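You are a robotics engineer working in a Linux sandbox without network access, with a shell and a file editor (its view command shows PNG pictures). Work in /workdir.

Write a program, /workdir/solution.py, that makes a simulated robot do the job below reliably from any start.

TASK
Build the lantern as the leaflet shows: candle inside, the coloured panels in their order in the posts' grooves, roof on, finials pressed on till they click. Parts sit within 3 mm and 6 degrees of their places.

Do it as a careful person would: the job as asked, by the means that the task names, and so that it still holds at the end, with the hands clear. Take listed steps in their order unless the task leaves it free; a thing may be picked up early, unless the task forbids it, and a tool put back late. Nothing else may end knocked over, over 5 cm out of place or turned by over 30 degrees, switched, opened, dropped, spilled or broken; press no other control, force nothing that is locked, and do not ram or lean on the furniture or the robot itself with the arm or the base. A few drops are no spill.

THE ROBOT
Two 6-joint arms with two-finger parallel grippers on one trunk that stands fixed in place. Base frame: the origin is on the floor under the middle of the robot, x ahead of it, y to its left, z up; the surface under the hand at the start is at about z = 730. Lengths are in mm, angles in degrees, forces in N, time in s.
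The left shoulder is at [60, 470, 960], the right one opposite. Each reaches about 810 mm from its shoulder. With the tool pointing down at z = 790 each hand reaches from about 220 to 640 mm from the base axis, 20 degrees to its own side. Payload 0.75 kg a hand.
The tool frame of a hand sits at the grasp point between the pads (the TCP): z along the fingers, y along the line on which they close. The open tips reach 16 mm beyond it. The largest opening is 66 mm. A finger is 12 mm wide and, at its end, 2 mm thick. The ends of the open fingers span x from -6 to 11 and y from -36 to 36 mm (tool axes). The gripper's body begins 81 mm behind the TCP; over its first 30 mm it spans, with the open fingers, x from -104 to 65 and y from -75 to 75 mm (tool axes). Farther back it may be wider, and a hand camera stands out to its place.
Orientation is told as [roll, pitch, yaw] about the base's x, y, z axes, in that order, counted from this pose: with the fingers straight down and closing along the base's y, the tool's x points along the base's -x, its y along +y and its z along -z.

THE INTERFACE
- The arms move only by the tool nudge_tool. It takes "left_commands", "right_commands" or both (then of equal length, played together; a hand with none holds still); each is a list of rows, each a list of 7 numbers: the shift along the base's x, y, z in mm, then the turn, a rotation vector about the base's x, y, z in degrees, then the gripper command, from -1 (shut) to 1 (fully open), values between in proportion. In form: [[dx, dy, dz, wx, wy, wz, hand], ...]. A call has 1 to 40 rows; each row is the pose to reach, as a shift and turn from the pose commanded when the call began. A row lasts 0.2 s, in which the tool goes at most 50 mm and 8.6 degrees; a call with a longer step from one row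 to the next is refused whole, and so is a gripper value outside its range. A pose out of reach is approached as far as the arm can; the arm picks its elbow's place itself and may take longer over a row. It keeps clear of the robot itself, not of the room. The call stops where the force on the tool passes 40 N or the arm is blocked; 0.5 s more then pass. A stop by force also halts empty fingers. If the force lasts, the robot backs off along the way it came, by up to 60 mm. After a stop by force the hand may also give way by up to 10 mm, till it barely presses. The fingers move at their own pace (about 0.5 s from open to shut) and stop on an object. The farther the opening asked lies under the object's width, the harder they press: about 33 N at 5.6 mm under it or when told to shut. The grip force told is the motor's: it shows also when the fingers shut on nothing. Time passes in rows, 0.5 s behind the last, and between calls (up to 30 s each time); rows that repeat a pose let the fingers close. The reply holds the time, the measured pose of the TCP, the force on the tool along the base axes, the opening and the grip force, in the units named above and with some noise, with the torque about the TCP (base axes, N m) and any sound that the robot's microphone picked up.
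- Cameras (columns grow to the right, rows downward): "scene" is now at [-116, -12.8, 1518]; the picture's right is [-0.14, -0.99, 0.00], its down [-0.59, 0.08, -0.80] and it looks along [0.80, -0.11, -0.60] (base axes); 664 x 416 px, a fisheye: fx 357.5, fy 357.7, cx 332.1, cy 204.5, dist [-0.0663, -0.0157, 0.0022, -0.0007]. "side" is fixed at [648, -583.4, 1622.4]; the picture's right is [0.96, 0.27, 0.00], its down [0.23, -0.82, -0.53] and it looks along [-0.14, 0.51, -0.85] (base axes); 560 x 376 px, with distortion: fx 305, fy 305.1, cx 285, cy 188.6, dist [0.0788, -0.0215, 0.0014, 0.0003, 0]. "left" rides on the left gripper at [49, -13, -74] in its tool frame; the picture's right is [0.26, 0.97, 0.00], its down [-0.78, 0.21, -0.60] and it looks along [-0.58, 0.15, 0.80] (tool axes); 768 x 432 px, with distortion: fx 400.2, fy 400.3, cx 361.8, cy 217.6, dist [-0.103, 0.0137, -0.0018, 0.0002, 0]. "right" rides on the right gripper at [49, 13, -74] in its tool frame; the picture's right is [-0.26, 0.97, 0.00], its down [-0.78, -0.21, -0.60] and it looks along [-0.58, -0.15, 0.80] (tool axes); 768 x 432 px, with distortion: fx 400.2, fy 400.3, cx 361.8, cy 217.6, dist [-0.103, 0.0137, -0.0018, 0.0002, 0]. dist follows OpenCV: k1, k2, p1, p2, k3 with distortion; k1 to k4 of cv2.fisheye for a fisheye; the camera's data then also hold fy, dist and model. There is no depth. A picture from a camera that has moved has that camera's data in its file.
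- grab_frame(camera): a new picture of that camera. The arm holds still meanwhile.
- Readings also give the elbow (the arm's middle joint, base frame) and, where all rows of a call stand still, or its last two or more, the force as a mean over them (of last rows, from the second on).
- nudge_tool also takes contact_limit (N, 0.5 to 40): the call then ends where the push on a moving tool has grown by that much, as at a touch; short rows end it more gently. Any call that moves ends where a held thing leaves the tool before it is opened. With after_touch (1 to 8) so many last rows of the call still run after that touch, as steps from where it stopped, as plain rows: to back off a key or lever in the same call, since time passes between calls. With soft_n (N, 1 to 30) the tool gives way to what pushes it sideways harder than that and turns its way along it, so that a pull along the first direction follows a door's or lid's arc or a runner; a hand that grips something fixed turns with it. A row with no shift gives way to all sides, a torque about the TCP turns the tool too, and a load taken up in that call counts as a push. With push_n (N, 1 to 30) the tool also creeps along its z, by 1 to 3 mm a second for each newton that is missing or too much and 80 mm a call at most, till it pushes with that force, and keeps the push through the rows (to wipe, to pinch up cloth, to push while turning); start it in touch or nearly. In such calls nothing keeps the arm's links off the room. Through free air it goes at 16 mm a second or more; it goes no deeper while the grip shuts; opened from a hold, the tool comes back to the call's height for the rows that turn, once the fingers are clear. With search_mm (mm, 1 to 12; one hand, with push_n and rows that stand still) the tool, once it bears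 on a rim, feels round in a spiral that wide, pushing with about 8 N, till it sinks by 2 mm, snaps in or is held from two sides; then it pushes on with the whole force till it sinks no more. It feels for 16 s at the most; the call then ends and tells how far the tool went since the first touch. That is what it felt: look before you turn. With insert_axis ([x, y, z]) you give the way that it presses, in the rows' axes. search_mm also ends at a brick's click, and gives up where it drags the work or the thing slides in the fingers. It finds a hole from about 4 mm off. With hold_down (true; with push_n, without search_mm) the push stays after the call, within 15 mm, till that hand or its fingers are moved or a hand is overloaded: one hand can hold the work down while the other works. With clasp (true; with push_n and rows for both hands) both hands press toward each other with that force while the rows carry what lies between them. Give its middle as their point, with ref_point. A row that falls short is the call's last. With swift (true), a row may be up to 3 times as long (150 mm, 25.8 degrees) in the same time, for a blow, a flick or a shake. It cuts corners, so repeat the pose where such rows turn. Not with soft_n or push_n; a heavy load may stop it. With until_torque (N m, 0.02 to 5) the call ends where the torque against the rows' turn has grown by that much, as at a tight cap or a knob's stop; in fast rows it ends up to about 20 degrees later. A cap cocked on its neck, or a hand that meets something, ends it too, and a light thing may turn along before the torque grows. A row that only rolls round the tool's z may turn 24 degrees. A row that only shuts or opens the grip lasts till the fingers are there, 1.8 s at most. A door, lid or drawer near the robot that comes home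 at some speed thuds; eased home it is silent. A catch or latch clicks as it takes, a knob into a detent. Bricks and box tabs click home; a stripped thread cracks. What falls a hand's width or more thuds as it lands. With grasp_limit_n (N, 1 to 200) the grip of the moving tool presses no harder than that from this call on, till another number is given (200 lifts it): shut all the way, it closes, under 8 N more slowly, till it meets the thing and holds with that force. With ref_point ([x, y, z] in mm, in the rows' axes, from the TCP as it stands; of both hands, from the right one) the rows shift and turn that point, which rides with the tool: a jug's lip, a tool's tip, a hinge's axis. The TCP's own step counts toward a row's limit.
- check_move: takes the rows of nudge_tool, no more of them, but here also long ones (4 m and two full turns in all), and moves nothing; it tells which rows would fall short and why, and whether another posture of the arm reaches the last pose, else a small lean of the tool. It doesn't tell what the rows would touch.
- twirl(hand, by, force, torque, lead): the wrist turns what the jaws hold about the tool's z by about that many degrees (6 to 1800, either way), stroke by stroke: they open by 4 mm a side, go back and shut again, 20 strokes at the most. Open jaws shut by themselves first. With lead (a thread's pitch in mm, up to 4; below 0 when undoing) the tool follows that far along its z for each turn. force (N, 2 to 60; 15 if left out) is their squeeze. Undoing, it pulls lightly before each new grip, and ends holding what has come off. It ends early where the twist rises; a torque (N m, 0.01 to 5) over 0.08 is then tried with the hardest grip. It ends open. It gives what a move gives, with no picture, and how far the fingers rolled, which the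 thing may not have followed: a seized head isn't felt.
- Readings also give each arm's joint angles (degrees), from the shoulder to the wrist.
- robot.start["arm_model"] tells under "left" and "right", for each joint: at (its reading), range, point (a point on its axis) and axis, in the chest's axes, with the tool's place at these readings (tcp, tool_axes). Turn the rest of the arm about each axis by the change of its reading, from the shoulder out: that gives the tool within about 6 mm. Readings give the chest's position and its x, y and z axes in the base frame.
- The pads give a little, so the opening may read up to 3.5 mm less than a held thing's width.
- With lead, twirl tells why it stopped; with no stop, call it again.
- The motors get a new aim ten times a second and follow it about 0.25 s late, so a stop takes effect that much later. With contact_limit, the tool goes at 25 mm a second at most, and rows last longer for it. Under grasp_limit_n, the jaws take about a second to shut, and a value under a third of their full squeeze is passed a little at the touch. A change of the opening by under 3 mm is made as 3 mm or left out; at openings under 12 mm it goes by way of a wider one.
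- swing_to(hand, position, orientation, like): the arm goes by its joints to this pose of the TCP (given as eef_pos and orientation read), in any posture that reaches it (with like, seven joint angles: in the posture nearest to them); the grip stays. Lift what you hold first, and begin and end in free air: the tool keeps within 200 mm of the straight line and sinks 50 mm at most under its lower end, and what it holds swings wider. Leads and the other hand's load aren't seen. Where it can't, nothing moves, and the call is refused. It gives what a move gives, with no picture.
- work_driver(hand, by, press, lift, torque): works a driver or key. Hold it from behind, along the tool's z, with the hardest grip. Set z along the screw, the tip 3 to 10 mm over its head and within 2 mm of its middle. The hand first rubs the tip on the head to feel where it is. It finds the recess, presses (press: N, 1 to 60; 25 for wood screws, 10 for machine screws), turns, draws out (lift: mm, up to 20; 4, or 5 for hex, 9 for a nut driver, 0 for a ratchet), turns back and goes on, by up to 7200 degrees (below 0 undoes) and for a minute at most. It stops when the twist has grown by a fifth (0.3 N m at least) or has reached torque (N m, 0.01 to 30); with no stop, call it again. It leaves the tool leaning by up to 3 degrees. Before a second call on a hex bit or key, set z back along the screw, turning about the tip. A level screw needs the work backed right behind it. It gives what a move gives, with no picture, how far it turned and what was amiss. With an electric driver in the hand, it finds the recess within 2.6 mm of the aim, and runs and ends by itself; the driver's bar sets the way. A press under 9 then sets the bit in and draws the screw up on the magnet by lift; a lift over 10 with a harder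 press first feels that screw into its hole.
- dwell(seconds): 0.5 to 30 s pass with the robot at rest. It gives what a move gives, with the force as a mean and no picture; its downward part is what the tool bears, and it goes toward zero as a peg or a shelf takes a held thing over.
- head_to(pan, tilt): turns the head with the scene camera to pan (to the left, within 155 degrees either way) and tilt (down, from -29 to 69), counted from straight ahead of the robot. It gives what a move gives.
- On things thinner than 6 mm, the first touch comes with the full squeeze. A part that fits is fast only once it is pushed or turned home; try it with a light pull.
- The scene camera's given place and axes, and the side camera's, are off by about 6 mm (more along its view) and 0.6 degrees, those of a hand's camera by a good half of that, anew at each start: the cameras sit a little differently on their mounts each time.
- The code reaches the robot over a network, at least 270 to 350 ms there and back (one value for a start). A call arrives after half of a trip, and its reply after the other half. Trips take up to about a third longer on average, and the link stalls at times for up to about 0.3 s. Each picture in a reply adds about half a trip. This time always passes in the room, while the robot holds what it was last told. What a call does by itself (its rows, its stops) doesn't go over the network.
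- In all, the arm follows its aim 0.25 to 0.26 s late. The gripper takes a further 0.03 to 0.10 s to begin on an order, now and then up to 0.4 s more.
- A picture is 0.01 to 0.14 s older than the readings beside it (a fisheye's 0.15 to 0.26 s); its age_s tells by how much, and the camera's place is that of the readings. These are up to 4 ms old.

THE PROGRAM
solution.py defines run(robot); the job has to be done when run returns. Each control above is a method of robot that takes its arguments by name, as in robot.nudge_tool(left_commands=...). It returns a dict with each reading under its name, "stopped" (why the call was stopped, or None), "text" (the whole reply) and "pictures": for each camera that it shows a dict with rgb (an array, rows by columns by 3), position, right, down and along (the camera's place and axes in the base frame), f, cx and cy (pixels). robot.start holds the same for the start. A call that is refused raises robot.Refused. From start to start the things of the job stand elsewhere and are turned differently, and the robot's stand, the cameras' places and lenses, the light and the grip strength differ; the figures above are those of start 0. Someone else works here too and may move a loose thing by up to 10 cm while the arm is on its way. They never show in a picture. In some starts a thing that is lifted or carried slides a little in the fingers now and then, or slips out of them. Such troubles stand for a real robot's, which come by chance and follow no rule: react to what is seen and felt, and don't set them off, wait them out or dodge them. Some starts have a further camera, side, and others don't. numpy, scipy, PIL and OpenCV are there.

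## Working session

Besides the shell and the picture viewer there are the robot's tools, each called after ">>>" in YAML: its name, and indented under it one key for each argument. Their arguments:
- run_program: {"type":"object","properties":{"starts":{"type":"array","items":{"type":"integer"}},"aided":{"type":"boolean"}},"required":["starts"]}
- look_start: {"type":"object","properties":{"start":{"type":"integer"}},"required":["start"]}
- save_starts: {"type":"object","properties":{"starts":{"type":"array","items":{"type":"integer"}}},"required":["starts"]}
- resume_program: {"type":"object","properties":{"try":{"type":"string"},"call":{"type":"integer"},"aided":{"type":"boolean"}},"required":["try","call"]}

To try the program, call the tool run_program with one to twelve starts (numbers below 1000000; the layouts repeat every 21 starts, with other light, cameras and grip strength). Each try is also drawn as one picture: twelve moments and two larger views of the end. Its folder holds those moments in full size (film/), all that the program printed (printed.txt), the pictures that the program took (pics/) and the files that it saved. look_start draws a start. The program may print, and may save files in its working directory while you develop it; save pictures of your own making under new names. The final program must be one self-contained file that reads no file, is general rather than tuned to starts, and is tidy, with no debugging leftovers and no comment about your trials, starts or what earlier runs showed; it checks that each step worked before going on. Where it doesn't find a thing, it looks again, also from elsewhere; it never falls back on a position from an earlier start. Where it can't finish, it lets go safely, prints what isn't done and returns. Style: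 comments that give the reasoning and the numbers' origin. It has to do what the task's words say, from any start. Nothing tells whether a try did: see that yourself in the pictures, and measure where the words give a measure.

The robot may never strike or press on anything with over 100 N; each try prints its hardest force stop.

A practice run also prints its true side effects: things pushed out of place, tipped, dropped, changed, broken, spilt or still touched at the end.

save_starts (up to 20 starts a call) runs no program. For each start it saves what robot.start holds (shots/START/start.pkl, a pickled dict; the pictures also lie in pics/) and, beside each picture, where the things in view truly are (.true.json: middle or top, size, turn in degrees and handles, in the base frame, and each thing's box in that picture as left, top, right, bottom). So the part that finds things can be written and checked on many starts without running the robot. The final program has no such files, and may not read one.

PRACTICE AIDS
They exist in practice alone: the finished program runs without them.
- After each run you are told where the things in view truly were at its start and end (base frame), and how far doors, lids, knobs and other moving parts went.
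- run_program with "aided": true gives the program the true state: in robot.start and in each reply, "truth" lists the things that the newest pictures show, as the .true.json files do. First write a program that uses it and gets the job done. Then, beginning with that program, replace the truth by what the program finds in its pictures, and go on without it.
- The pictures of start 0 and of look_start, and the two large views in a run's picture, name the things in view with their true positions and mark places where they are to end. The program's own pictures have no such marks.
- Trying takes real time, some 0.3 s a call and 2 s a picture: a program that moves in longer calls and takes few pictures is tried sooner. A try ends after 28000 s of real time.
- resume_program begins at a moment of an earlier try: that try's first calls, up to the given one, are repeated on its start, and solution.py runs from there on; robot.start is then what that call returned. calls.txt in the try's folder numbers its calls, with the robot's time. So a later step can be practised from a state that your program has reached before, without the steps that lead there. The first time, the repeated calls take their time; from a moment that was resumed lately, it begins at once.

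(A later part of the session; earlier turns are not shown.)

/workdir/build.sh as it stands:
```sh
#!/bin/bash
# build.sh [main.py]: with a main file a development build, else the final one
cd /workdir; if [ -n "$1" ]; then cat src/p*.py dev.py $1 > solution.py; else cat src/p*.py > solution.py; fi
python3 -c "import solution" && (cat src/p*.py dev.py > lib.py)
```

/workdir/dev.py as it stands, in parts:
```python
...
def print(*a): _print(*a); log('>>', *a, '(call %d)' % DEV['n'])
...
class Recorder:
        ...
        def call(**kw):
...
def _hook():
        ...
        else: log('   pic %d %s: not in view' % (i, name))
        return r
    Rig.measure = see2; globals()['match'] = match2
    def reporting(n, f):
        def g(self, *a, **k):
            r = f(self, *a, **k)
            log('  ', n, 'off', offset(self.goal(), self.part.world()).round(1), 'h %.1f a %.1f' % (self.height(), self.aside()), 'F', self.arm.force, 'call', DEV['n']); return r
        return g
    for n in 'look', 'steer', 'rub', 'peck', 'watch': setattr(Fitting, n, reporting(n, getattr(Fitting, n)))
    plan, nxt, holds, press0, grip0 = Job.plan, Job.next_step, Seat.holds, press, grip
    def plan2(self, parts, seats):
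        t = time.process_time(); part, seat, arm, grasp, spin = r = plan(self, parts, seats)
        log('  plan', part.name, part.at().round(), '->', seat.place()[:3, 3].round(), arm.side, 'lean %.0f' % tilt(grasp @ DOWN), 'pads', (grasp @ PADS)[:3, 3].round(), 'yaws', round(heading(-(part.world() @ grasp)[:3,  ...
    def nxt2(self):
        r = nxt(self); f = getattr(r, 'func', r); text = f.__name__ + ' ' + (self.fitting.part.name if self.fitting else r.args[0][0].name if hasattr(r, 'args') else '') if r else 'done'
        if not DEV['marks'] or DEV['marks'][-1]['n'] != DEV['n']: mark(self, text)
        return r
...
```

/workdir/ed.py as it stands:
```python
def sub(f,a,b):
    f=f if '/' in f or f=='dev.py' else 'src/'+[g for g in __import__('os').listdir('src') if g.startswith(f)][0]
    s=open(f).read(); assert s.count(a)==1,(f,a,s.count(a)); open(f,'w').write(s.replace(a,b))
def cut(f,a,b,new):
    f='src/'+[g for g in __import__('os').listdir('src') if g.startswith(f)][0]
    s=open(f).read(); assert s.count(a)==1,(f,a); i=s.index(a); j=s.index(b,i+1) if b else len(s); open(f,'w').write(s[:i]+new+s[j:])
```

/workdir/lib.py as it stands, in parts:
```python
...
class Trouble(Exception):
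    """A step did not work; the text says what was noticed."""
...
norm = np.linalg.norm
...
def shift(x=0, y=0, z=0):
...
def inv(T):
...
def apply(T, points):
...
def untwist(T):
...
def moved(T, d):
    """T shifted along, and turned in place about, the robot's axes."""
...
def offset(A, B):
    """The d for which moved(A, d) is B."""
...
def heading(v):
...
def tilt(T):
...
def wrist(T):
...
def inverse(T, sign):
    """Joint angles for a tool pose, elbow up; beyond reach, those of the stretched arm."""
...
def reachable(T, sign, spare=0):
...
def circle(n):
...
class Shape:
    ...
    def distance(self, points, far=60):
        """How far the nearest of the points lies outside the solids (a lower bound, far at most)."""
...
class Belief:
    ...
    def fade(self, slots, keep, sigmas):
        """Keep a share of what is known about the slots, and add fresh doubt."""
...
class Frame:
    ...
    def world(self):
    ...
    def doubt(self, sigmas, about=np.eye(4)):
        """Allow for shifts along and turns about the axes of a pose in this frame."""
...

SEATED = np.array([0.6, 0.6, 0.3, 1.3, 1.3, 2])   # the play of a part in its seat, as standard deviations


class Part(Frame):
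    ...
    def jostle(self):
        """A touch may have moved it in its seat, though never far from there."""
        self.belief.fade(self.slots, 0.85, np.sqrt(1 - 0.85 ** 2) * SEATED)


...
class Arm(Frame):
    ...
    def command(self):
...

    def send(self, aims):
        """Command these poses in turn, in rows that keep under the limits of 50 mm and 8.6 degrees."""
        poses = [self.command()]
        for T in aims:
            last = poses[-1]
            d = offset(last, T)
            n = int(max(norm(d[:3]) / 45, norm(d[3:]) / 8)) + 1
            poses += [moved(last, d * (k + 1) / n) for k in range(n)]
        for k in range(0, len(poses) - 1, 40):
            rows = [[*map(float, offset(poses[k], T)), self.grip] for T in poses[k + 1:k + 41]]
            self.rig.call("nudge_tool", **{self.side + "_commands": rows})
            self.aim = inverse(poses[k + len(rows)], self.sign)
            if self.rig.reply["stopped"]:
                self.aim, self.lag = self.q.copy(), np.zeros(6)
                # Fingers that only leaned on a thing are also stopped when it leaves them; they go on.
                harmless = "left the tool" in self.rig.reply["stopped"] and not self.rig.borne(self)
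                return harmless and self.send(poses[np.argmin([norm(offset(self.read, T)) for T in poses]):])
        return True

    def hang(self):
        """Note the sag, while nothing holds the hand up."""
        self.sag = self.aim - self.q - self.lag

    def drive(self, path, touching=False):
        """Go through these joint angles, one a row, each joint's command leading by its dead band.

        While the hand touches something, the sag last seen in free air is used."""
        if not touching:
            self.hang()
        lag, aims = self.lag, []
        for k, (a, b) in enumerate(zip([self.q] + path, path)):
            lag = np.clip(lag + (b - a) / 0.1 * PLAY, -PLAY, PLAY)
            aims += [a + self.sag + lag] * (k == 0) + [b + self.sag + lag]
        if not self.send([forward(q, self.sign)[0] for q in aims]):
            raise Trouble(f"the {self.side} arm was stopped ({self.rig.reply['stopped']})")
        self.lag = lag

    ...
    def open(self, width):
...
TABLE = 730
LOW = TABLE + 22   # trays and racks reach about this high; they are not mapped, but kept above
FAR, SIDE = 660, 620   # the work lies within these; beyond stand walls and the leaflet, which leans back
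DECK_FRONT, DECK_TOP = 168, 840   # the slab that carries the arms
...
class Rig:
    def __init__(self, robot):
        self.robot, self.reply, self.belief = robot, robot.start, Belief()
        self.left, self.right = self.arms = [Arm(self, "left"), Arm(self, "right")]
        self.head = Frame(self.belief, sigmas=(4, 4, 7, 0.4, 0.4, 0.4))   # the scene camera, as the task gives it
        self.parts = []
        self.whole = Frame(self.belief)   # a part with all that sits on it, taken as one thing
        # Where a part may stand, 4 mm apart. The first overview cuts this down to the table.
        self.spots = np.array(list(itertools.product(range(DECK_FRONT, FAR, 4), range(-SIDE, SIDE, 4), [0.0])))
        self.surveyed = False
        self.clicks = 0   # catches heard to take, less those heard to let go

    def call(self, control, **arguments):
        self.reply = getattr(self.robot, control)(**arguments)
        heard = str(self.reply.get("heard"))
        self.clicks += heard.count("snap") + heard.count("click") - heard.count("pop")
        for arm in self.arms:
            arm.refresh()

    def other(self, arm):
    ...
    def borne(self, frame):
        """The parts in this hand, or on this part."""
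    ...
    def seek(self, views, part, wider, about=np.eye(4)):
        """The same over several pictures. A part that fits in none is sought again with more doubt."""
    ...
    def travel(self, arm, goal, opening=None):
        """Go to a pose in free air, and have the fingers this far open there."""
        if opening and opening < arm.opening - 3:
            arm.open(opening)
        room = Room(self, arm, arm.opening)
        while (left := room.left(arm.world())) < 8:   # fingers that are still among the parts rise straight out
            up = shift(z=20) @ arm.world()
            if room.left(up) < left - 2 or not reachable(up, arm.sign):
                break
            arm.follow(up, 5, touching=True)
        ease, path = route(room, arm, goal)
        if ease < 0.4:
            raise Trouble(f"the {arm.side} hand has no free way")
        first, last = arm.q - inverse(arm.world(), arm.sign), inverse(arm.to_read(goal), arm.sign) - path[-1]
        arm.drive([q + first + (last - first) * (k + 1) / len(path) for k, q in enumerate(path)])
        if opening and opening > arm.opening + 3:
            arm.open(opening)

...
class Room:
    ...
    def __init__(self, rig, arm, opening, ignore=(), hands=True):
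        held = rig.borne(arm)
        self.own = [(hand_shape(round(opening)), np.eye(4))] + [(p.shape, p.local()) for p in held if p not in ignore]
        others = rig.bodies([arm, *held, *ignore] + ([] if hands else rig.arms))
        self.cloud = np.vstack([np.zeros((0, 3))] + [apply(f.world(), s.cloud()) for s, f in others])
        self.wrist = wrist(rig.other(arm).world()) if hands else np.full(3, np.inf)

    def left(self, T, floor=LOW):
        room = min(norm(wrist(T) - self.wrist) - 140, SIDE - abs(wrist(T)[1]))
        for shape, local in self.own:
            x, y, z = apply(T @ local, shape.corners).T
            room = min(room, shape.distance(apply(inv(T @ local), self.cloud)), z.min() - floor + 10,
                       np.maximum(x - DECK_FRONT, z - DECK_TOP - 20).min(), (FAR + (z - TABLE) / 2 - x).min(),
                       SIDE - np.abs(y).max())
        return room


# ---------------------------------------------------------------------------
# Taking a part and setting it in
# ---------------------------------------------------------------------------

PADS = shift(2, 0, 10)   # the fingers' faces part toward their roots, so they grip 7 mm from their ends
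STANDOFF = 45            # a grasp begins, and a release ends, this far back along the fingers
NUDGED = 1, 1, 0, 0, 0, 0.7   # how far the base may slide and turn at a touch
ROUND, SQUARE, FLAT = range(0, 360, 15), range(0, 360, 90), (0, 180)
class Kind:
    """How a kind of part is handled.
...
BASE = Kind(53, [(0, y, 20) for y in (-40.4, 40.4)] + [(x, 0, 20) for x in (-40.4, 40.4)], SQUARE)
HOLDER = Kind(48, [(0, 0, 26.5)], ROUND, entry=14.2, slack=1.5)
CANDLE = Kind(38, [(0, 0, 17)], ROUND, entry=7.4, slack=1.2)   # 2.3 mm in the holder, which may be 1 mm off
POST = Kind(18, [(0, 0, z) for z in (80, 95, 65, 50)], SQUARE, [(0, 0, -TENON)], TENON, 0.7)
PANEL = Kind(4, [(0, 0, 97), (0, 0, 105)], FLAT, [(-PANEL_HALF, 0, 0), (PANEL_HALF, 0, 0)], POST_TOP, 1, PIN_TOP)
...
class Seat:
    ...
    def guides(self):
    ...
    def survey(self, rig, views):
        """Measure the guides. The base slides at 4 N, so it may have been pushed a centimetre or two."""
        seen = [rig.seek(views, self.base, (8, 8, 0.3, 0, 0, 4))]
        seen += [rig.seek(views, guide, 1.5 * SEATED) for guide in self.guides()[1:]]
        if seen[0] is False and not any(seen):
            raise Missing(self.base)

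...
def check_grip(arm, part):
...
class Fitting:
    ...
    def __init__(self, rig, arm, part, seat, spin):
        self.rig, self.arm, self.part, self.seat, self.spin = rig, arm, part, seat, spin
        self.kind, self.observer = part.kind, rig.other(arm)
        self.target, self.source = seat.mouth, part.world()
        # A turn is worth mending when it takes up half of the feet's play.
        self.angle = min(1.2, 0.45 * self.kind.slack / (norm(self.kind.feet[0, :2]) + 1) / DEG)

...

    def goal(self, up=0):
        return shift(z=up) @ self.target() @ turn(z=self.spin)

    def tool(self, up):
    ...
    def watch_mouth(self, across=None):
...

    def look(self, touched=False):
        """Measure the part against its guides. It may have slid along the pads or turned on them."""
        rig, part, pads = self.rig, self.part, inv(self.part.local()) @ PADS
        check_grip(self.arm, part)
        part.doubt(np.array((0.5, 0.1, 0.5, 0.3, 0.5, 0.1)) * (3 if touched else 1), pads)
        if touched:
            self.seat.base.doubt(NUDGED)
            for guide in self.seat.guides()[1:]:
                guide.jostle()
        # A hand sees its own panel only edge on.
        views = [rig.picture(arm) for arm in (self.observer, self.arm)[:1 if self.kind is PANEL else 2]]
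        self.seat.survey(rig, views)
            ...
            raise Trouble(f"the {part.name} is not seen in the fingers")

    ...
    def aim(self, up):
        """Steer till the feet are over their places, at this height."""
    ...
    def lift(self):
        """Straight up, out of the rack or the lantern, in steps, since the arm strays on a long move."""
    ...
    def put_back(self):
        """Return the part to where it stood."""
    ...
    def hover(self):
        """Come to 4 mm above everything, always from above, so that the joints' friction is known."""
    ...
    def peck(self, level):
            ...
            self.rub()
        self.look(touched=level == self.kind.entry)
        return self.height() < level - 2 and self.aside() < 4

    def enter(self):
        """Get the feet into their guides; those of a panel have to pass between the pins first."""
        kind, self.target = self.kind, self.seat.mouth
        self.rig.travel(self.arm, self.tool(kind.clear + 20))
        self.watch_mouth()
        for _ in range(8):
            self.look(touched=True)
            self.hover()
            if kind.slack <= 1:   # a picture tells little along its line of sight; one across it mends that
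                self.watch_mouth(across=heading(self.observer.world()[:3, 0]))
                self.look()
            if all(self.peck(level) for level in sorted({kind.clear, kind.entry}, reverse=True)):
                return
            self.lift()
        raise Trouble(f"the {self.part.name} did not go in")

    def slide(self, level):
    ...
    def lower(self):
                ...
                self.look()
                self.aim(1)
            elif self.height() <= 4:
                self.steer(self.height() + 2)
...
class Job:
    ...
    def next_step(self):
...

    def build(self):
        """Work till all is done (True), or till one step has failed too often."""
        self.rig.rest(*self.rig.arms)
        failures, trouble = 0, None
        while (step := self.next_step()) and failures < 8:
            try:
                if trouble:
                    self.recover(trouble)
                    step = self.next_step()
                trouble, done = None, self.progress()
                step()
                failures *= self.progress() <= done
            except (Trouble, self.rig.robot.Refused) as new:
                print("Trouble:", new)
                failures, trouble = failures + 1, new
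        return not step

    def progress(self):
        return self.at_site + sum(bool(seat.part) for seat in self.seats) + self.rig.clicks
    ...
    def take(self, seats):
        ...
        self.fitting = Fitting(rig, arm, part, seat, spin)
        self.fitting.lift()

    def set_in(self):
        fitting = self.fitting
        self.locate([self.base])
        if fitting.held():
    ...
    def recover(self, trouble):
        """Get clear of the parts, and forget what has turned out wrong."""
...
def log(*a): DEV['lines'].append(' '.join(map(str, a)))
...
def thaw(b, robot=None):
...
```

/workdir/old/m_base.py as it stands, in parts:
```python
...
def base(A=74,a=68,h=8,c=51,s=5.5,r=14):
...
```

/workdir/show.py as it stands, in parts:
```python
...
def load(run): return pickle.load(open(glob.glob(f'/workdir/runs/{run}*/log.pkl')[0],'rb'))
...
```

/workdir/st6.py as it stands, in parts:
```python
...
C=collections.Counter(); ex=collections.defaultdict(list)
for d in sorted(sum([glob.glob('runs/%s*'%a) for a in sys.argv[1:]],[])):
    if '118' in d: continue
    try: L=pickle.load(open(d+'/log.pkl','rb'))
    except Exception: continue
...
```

```bash
cd /workdir; cp -r src bak/src_032; cat > e1.py <<'E'
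from ed import *
# --- short rows, bounded loops
cut('p4','    def send(self, aims):','    def hang(self):','''    def send(self, aims, again=2):
        """Command these poses in turn, in rows that keep under the limits of 50 mm and 8.6 degrees.

        Tells whether all were carried out."""
        poses = [self.command()]
        for T in aims:
            last = poses[-1]
            d = offset(last, T)
            n = int(max(norm(d[:3]) / 45, norm(d[3:]) / 8)) + 1
            poses += [moved(last, d * (k + 1) / n) for k in range(n)]
        for k in range(0, len(poses) - 1, 40):
            rows = [[*map(float, offset(poses[k], T)), self.grip] for T in poses[k + 1:k + 41]]
            self.rig.call("nudge_tool", **{self.side + "_commands": rows})
            self.aim = inverse(poses[k + len(rows)], self.sign)
            if stopped := self.rig.reply["stopped"]:
                self.aim, self.lag = self.q.copy(), np.zeros(6)
                # Fingers that only leaned on a thing are also stopped when it leaves them; they go on.
                harmless = "left the tool" in stopped and not self.rig.borne(self)
                rest = poses[np.argmin([norm(offset(self.read, T)) for T in poses]):]
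                return harmless and again > 0 and self.send(rest, again - 1)
            if any("out of reach" in reading for reading in self.rig.reply):   # the call ended at that row
                self.aim = self.q + self.sag + self.lag
                return False
        return True

''')
sub('p4','''raise Trouble(f"the {self.side} arm was stopped ({self.rig.reply['stopped']})")''',
 '''raise Trouble(f"the {self.side} arm fell short ({self.rig.reply['stopped'] or 'out of reach'})")''')
sub('p5','''        while (left := room.left(arm.world())) < 8:   # fingers that are still among the parts rise straight out
            up = shift(z=20) @ arm.world()
            if room.left(up) < left - 2 or not reachable(up, arm.sign):
                break''','''        for _ in range(8):   # fingers that are still among the parts rise straight out
            left, up = room.left(arm.world()), shift(z=20) @ arm.world()
            if left >= 8 or room.left(up) < left - 2 or not reachable(up, arm.sign):
                break''')
sub('p5','''for k, q in enumerate(path)])
        if opening and''','''for k, q in enumerate(path)])
        arm.hang()
        if opening and''')
sub('p5','''        self.clicks = 0   # catches''','''        self.calls = 0
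        self.clicks = 0   # catches''')
sub('p5','''        self.reply = getattr(self.robot, control)(**arguments)
''','''        self.reply, self.calls = getattr(self.robot, control)(**arguments), self.calls + 1
''')
cut('p5','        self.wrist = wrist(rig.other',None,'''        self.wrist = wrist(rig.other(arm).world()) if hands else np.full(3, np.inf)
        # The robot keeps off its deck by where it reads its hand to be, so that has to be clear as well.
        self.deck = (DECK_FRONT, DECK_TOP + 20) + np.maximum(offset(arm.read, arm.world())[[0, 2]], 0)
        self.side = max(SIDE, abs(arm.world()[1, 3]) + 150)   # a hand may be parked farther out

    def left(self, T, floor=LOW):
        room = min(norm(wrist(T) - self.wrist) - 140, self.side - abs(wrist(T)[1]))
        for shape, local in self.own:
            x, y, z = apply(T @ local, shape.corners).T
            room = min(room, shape.distance(apply(inv(T @ local), self.cloud)), z.min() - floor + 10,
                       np.maximum(x - self.deck[0], z - self.deck[1]).min(), (FAR + (z - TABLE) / 2 - x).min(),
                       self.side - np.abs(y).max())
        return room


''')
# --- rest and push
sub('p4','''SEATED = np.array([0.6, 0.6, 0.3, 1.3, 1.3, 2])   # the play of a part in its seat, as standard deviations
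''','''# The play of a part in its seat, as standard deviations. Its weight keeps it upright, unless it is pushed.
SEATED, PUSHED = np.array([0.6, 0.6, 0.3, 0.25, 0.25, 2]), np.array([0.6, 0.6, 0.3, 1.3, 1.3, 2])
''')
sub('p4','''np.sqrt(1 - 0.85 ** 2) * SEATED)
''','''np.sqrt(1 - 0.85 ** 2) * PUSHED)

    def right_itself(self):
        self.belief.fade(self.slots[3:5], 0, SEATED[3:5])
''')
sub('p6','rig.seek(views, guide, 1.5 * SEATED)','rig.seek(views, guide, 1.5 * PUSHED)')
cut('p6','    def look(self, touched=False):','        # A hand sees its own panel','''    def disturb(self, pushing):
        """Allow for a touch: the part slides in the fingers, the base on the table, the guides in their seats."""
        self.part.doubt(2.8 * CREEP, inv(self.part.local()) @ PADS)
        self.seat.base.doubt(NUDGED)
        for guide in self.seat.guides()[1:]:
            guide.jostle()
            if not pushing:
                guide.right_itself()

    def look(self):
        """Measure the part against its guides."""
        rig, part, pads = self.rig, self.part, inv(self.part.local()) @ PADS
        check_grip(self.arm, part)
        part.doubt(CREEP, pads)
''')
sub('p6','''NUDGED = 1, 1''','''CREEP = np.array([0.5, 0.1, 0.5, 0.3, 0.5, 0.1])   # how far a part slides along the pads or turns on them between looks
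NUDGED = 1, 1''')
sub('p6','''        self.look(touched=level == self.kind.entry)
''','''        if level == self.kind.entry:
            self.disturb(pushing=True)
        self.look()
''')
cut('p6','        kind, self.target = self.kind, self.seat.mouth','            if all(self.peck','''        kind, self.target = self.kind, self.seat.mouth
        self.rig.travel(self.arm, self.tool(kind.clear + 20))
        self.watch_mouth()
        for attempt in range(6):
            # The pictures may err the same way each time, so later attempts are aimed round what they tell.
            wide = shift(*1.3 * (attempt > 1) * circle(4)[attempt % 4])
            self.target = lambda: wide @ self.seat.mouth()
            self.disturb(pushing=False)
            self.look()
            self.hover()
            # A picture tells little along its line of sight; one across it mends that.
            self.watch_mouth(across=heading(self.observer.world()[:3, 0]))
            self.look()
''')
sub('p6','''                self.look(touched=True)
                looked''','''                self.disturb(pushing=True)
                self.look()
                looked''')
sub('p6','''        self.seat.base.doubt(NUDGED)

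    def sits''','''        self.seat.base.doubt(NUDGED)
        for guide in self.seat.guides()[1:]:
            guide.right_itself()

    def sits''')
cut('p8','    def build(self):','    def progress(self):','''    def build(self):
        """Work till all is done, till one step has failed too often, or till four times the usual moves are spent."""
        failures, trouble = 0, None
        while (step := self.next_step()) and failures < 8 and self.rig.calls < 3500:
            try:
                if trouble:
                    self.recover(trouble)
                    step = self.next_step()
                trouble, done = None, self.progress()
                step()
                failures *= self.progress() <= done
            except (Trouble, self.rig.robot.Refused) as new:
                print("Trouble:", new)
                failures, trouble = failures + 1, new

''')
E
python3 e1.py && ./build.sh x0.py; grep -n 'touched' src/*; sed -i "s/for n in 'look', 'steer'/for n in 'look', 'steer'/" dev.py; cat x0.py
```

```text
(no output)
```

```bash
cd /workdir; cat > st7.py <<'E'
from det_test import *
# in-hand slide between the grip and the hover, per part
for d in sorted(sum([glob.glob('runs/%s*'%a) for a in sys.argv[1:]],[])):
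    try: L=pickle.load(open(d+'/log.pkl','rb'))
    except Exception: continue
    out=[]; M=L['marks']
    for a,m in zip(M,M[1:]):
        if not(a['text'].startswith('take') and m['text'].startswith('set_in')): continue
        rest,_,f=thaw(m['state'])
        if not f: continue
        k=rest['rig'].parts.index(f[1]); A=f[1].local()
        P=[p for p in L['pics'] if p['n']>m['n']]
        if len(P)<5: continue
        q=thaw(P[4]['state']).parts[k]
        if not isinstance(q.parent,Arm): continue
        D=inv(PADS)@q.local()@inv(A)@PADS; x=untwist(D)
        if norm(x[[0,2]])>3.2 or abs(x[4])>3.5: out.append('%s(%.0f,%.0f,%.0f°)'%(q.name[:3],x[0],x[2],x[4]))
    print(d[5:].replace('start',''),' '.join(out))
E
python3 st7.py 029 030 031 032 | cut -c1-170
```

```text
029_106 fin(-5,-2,1°)
029_109 pos(2,3,-0°) fin(-0,3,1°)
029_110 
029_111 red(1,4,0°)
029_112 
029_113 
030_114 can(-4,-3,0°)
030_115 gre(1,-4,-0°)
030_116 
030_117 can(3,-2,-0°)
030_118 
030_119 fin(-3,2,0°)
030_120 gre(1,5,0°) yel(-3,1,-17°) yel(-5,3,2°) red(-0,4,0°)
030_122 
030_123 
030_124 can(3,-2,-0°)
030_125 red(1,5,0°) roo(-0,7,-0°)
030_126 can(3,-2,-0°)
031_118 pos(2,3,-0°) gre(4,7,-1°)
031_120 yel(-2,7,1°) fin(-3,2,1°)
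031_123 can(1,-11,-1°)
031_127 blu(2,3,-0°) fin(-3,1,1°) fin(-3,2,-1°)
032_118 
032_128 
032_129 
032_130 
032_131 can(0,-3,-0°) pos(1,7,-0°) roo(-1,6,-1°)
032_133 
032_134 
032_135 can(-7,-2,0°) yel(-1,-7,-0°)
032_136 
032_137 fin(-2,3,-0°)
032_138 
```

```bash
cd /workdir; python3 - <<'E'
import pickle
L=pickle.load(open('runs/032_start118/log.pkl','rb'))
for c in L['calls'][53:66]:
    r=c['r']; print(c['n'],c['name'],len(c['kw'].get('left_commands',[])),r.get('time'),r.get('left_eef_pos'),r.get('left_opening'),r.get('left_finger_force'),r.get('heard'),(r.get('stopped') or '')[:60],[ (t['centre'],t['tilt']) for t in r.get('truth') or [] if 'holder' in t['name']])
E
grep -n 'plan holder' runs/03*118/dev.txt
```

```text
54 nudge_tool 1 109.5 [287.9, 198.1, 768.9] 65.9 0.0 None  [([287.0, 199.0, 745.0], 0)]
55 nudge_tool 1 110.5 [289.1, 196.3, 770.4] 65.9 0.1 None  [([287.0, 199.0, 745.0], 0)]
56 nudge_tool 1 111.6 [289.0, 196.1, 770.5] 65.9 0.1 None  [([287.0, 199.0, 745.0], 0)]
57 nudge_tool 1 112.7 [286.8, 197.9, 769.5] 65.9 0.1 None  [([287.0, 199.0, 745.0], 0)]
58 nudge_tool 2 114.6 [285.6, 198.1, 769.0] 46.7 32.7 None  [([287.0, 199.0, 746.0], 0)]
59 nudge_tool 5 116.5 [285.5, 199.0, 779.8] 46.7 33.0 None  [([287.0, 200.0, 756.0], 0)]
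60 nudge_tool 3 118.7 [286.4, 197.0, 792.5] 0.0 25.8 None stopped in row 3 (left hand): the held thing left the tool;  [([261.0, 213.0, 748.0], 55)]
61 nudge_tool 4 120.4 [283.8, 199.1, 797.6] 0.0 26.3 None  [([261.0, 213.0, 748.0], 55)]
62 nudge_tool 2 121.6 [286.0, 196.3, 801.7] 0.0 25.5 None  [([261.0, 213.0, 748.0], 55)]
63 nudge_tool 2 122.9 [289.4, 196.7, 802.0] 0.0 26.4 None  [([261.0, 213.0, 748.0], 55)]
64 nudge_tool 2 124.8 [290.2, 195.8, 802.6] 61.9 0.1 None  [([261.0, 213.0, 748.0], 55)]
65 nudge_tool 9 127.4 [293.4, 194.4, 843.6] 61.9 0.0 None  [([261.0, 213.0, 748.0], 55)]
66 nudge_tool 8 129.9 [290.5, 188.5, 1030.6] 61.9 0.1 None  [([261.0, 213.0, 748.0], 55)]
runs/030_start118/dev.txt:30:  plan holder [278. 197. 734.] -> [314. -11. 738.] left lean 0 pads [ 0.  0. 26.] yaws -45 -60 1.4s
runs/031_start118/dev.txt:30:  plan holder [278. 197. 734.] -> [318.  -9. 738.] left lean 0 pads [ 0.  0. 26.] yaws -45 -61 0.8s
runs/032_start118/dev.txt:30:  plan holder [279. 201. 734.] -> [314. -12. 738.] left lean 0 pads [ 0.  0. 26.] yaws -45 -60 0.9s
runs/032_start118/dev.txt:43:  plan holder [248. 209. 734.] -> [314. -12. 738.] left lean 0 pads [ 0.  0. 26.] yaws 0 -60 0.6s
runs/032_start118/dev.txt:48:  plan holder [256. 209. 731.] -> [313. -11. 738.] left lean 20 pads [ 0.  0. 26.] yaws 180 -60 1.0s
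runs/032_start118/dev.txt:54:  plan holder [250. 208. 734.] -> [313. -12. 738.] left lean 0 pads [ 0.  0. 26.] yaws 0 -60 0.6s
runs/032_start118/dev.txt:61:  plan holder [253. 210. 733.] -> [313. -12. 738.] left lean 15 pads [ 0.  0. 26.] yaws -165 -60 1.0s
runs/032_start118/dev.txt:67:  plan holder [253. 210. 733.] -> [314. -12. 738.] left lean 15 pads [ 0.  0. 26.] yaws -165 -60 1.0s
runs/032_start118/dev.txt:73:  plan holder [250. 208. 734.] -> [314. -12. 738.] left lean 0 pads [ 0.  0. 26.] yaws 0 -60 0.5s
runs/032_start118/dev.txt:80:  plan holder [254. 210. 733.] -> [314. -12. 738.] left lean 20 pads [ 0.  0. 26.] yaws -165 -60 1.0s
```

```bash
cd /workdir; cat > e2.py <<'E'
from ed import *
sub('p6','CANDLE = Kind(38, [(0, 0, 17)]','CANDLE = Kind(38, [(0, 0, 15)]')
sub('p6','                self.aim(1)\n','                self.aim(2)\n')
sub('p6','HOLDER = Kind(48, [(0, 0, 26.5)]','HOLDER = Kind(48, [(0, 0, 25)]')
sub('p6','self.target, self.source = seat.mouth, part.world()','self.target, self.source, self.taken = seat.mouth, part.world(), part.local()')
sub('p6','''    def goal(self, up=0):''','''    def askew(self):
        """Whether the part has turned far in the fingers, and stands well enough by itself to be taken anew."""
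        return self.kind not in (POST, PANEL) and tilt(inv(self.taken) @ self.part.local()) > 15

    def goal(self, up=0):''')
sub('p6','''            self.lift()
        raise Trouble(f"the {self.part.name} did not go in")''','''            if self.askew():
                break
            self.lift()
        raise Trouble(f"the {self.part.name} did not go in")''')
sub('p8','''            self.fitting.lift()
        if missing:''','''            self.fitting.lift()
            if self.fitting.askew():
                self.fitting.put_back()
                self.fitting = None
        if missing:''')
E
python3 e2.py && ./build.sh x0.py; python3 - <<'E'
import json,glob
t=json.load(open(sorted(glob.glob('/workdir/shots/0/pics/*scene.true.json'))[0]))
for x in (t if isinstance(t,list) else t.get('things',t)):
    if not any(k in x['name'] for k in ('post','finial','panel')): print({k:v for k,v in x.items() if k!='box'})
E
```

```text
{'name': 'lantern base', 'centre': [564.0, -75.0, 741.0], 'size': [148.0, 148.0, 22.0], 'yaw': -90.0, 'tilt': 0, 'foot_top_z': [730.0, 752.0]}
{'name': 'candle holder', 'centre': [498.0, 263.0, 751.0], 'size': [48.0, 48.0, 31.0], 'yaw': -90.0, 'tilt': 0, 'foot_top_z': [736.0, 767.0]}
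{'name': 'battery candle', 'centre': [498.0, 193.0, 754.0], 'size': [38.0, 38.0, 36.0], 'yaw': -90.0, 'tilt': 0, 'foot_top_z': [736.0, 772.0]}
{'name': 'domed roof', 'centre': [538.0, -417.0, 766.0], 'size': [138.0, 138.0, 60.0], 'yaw': -90.0, 'tilt': 0, 'foot_top_z': [736.0, 796.0]}
```

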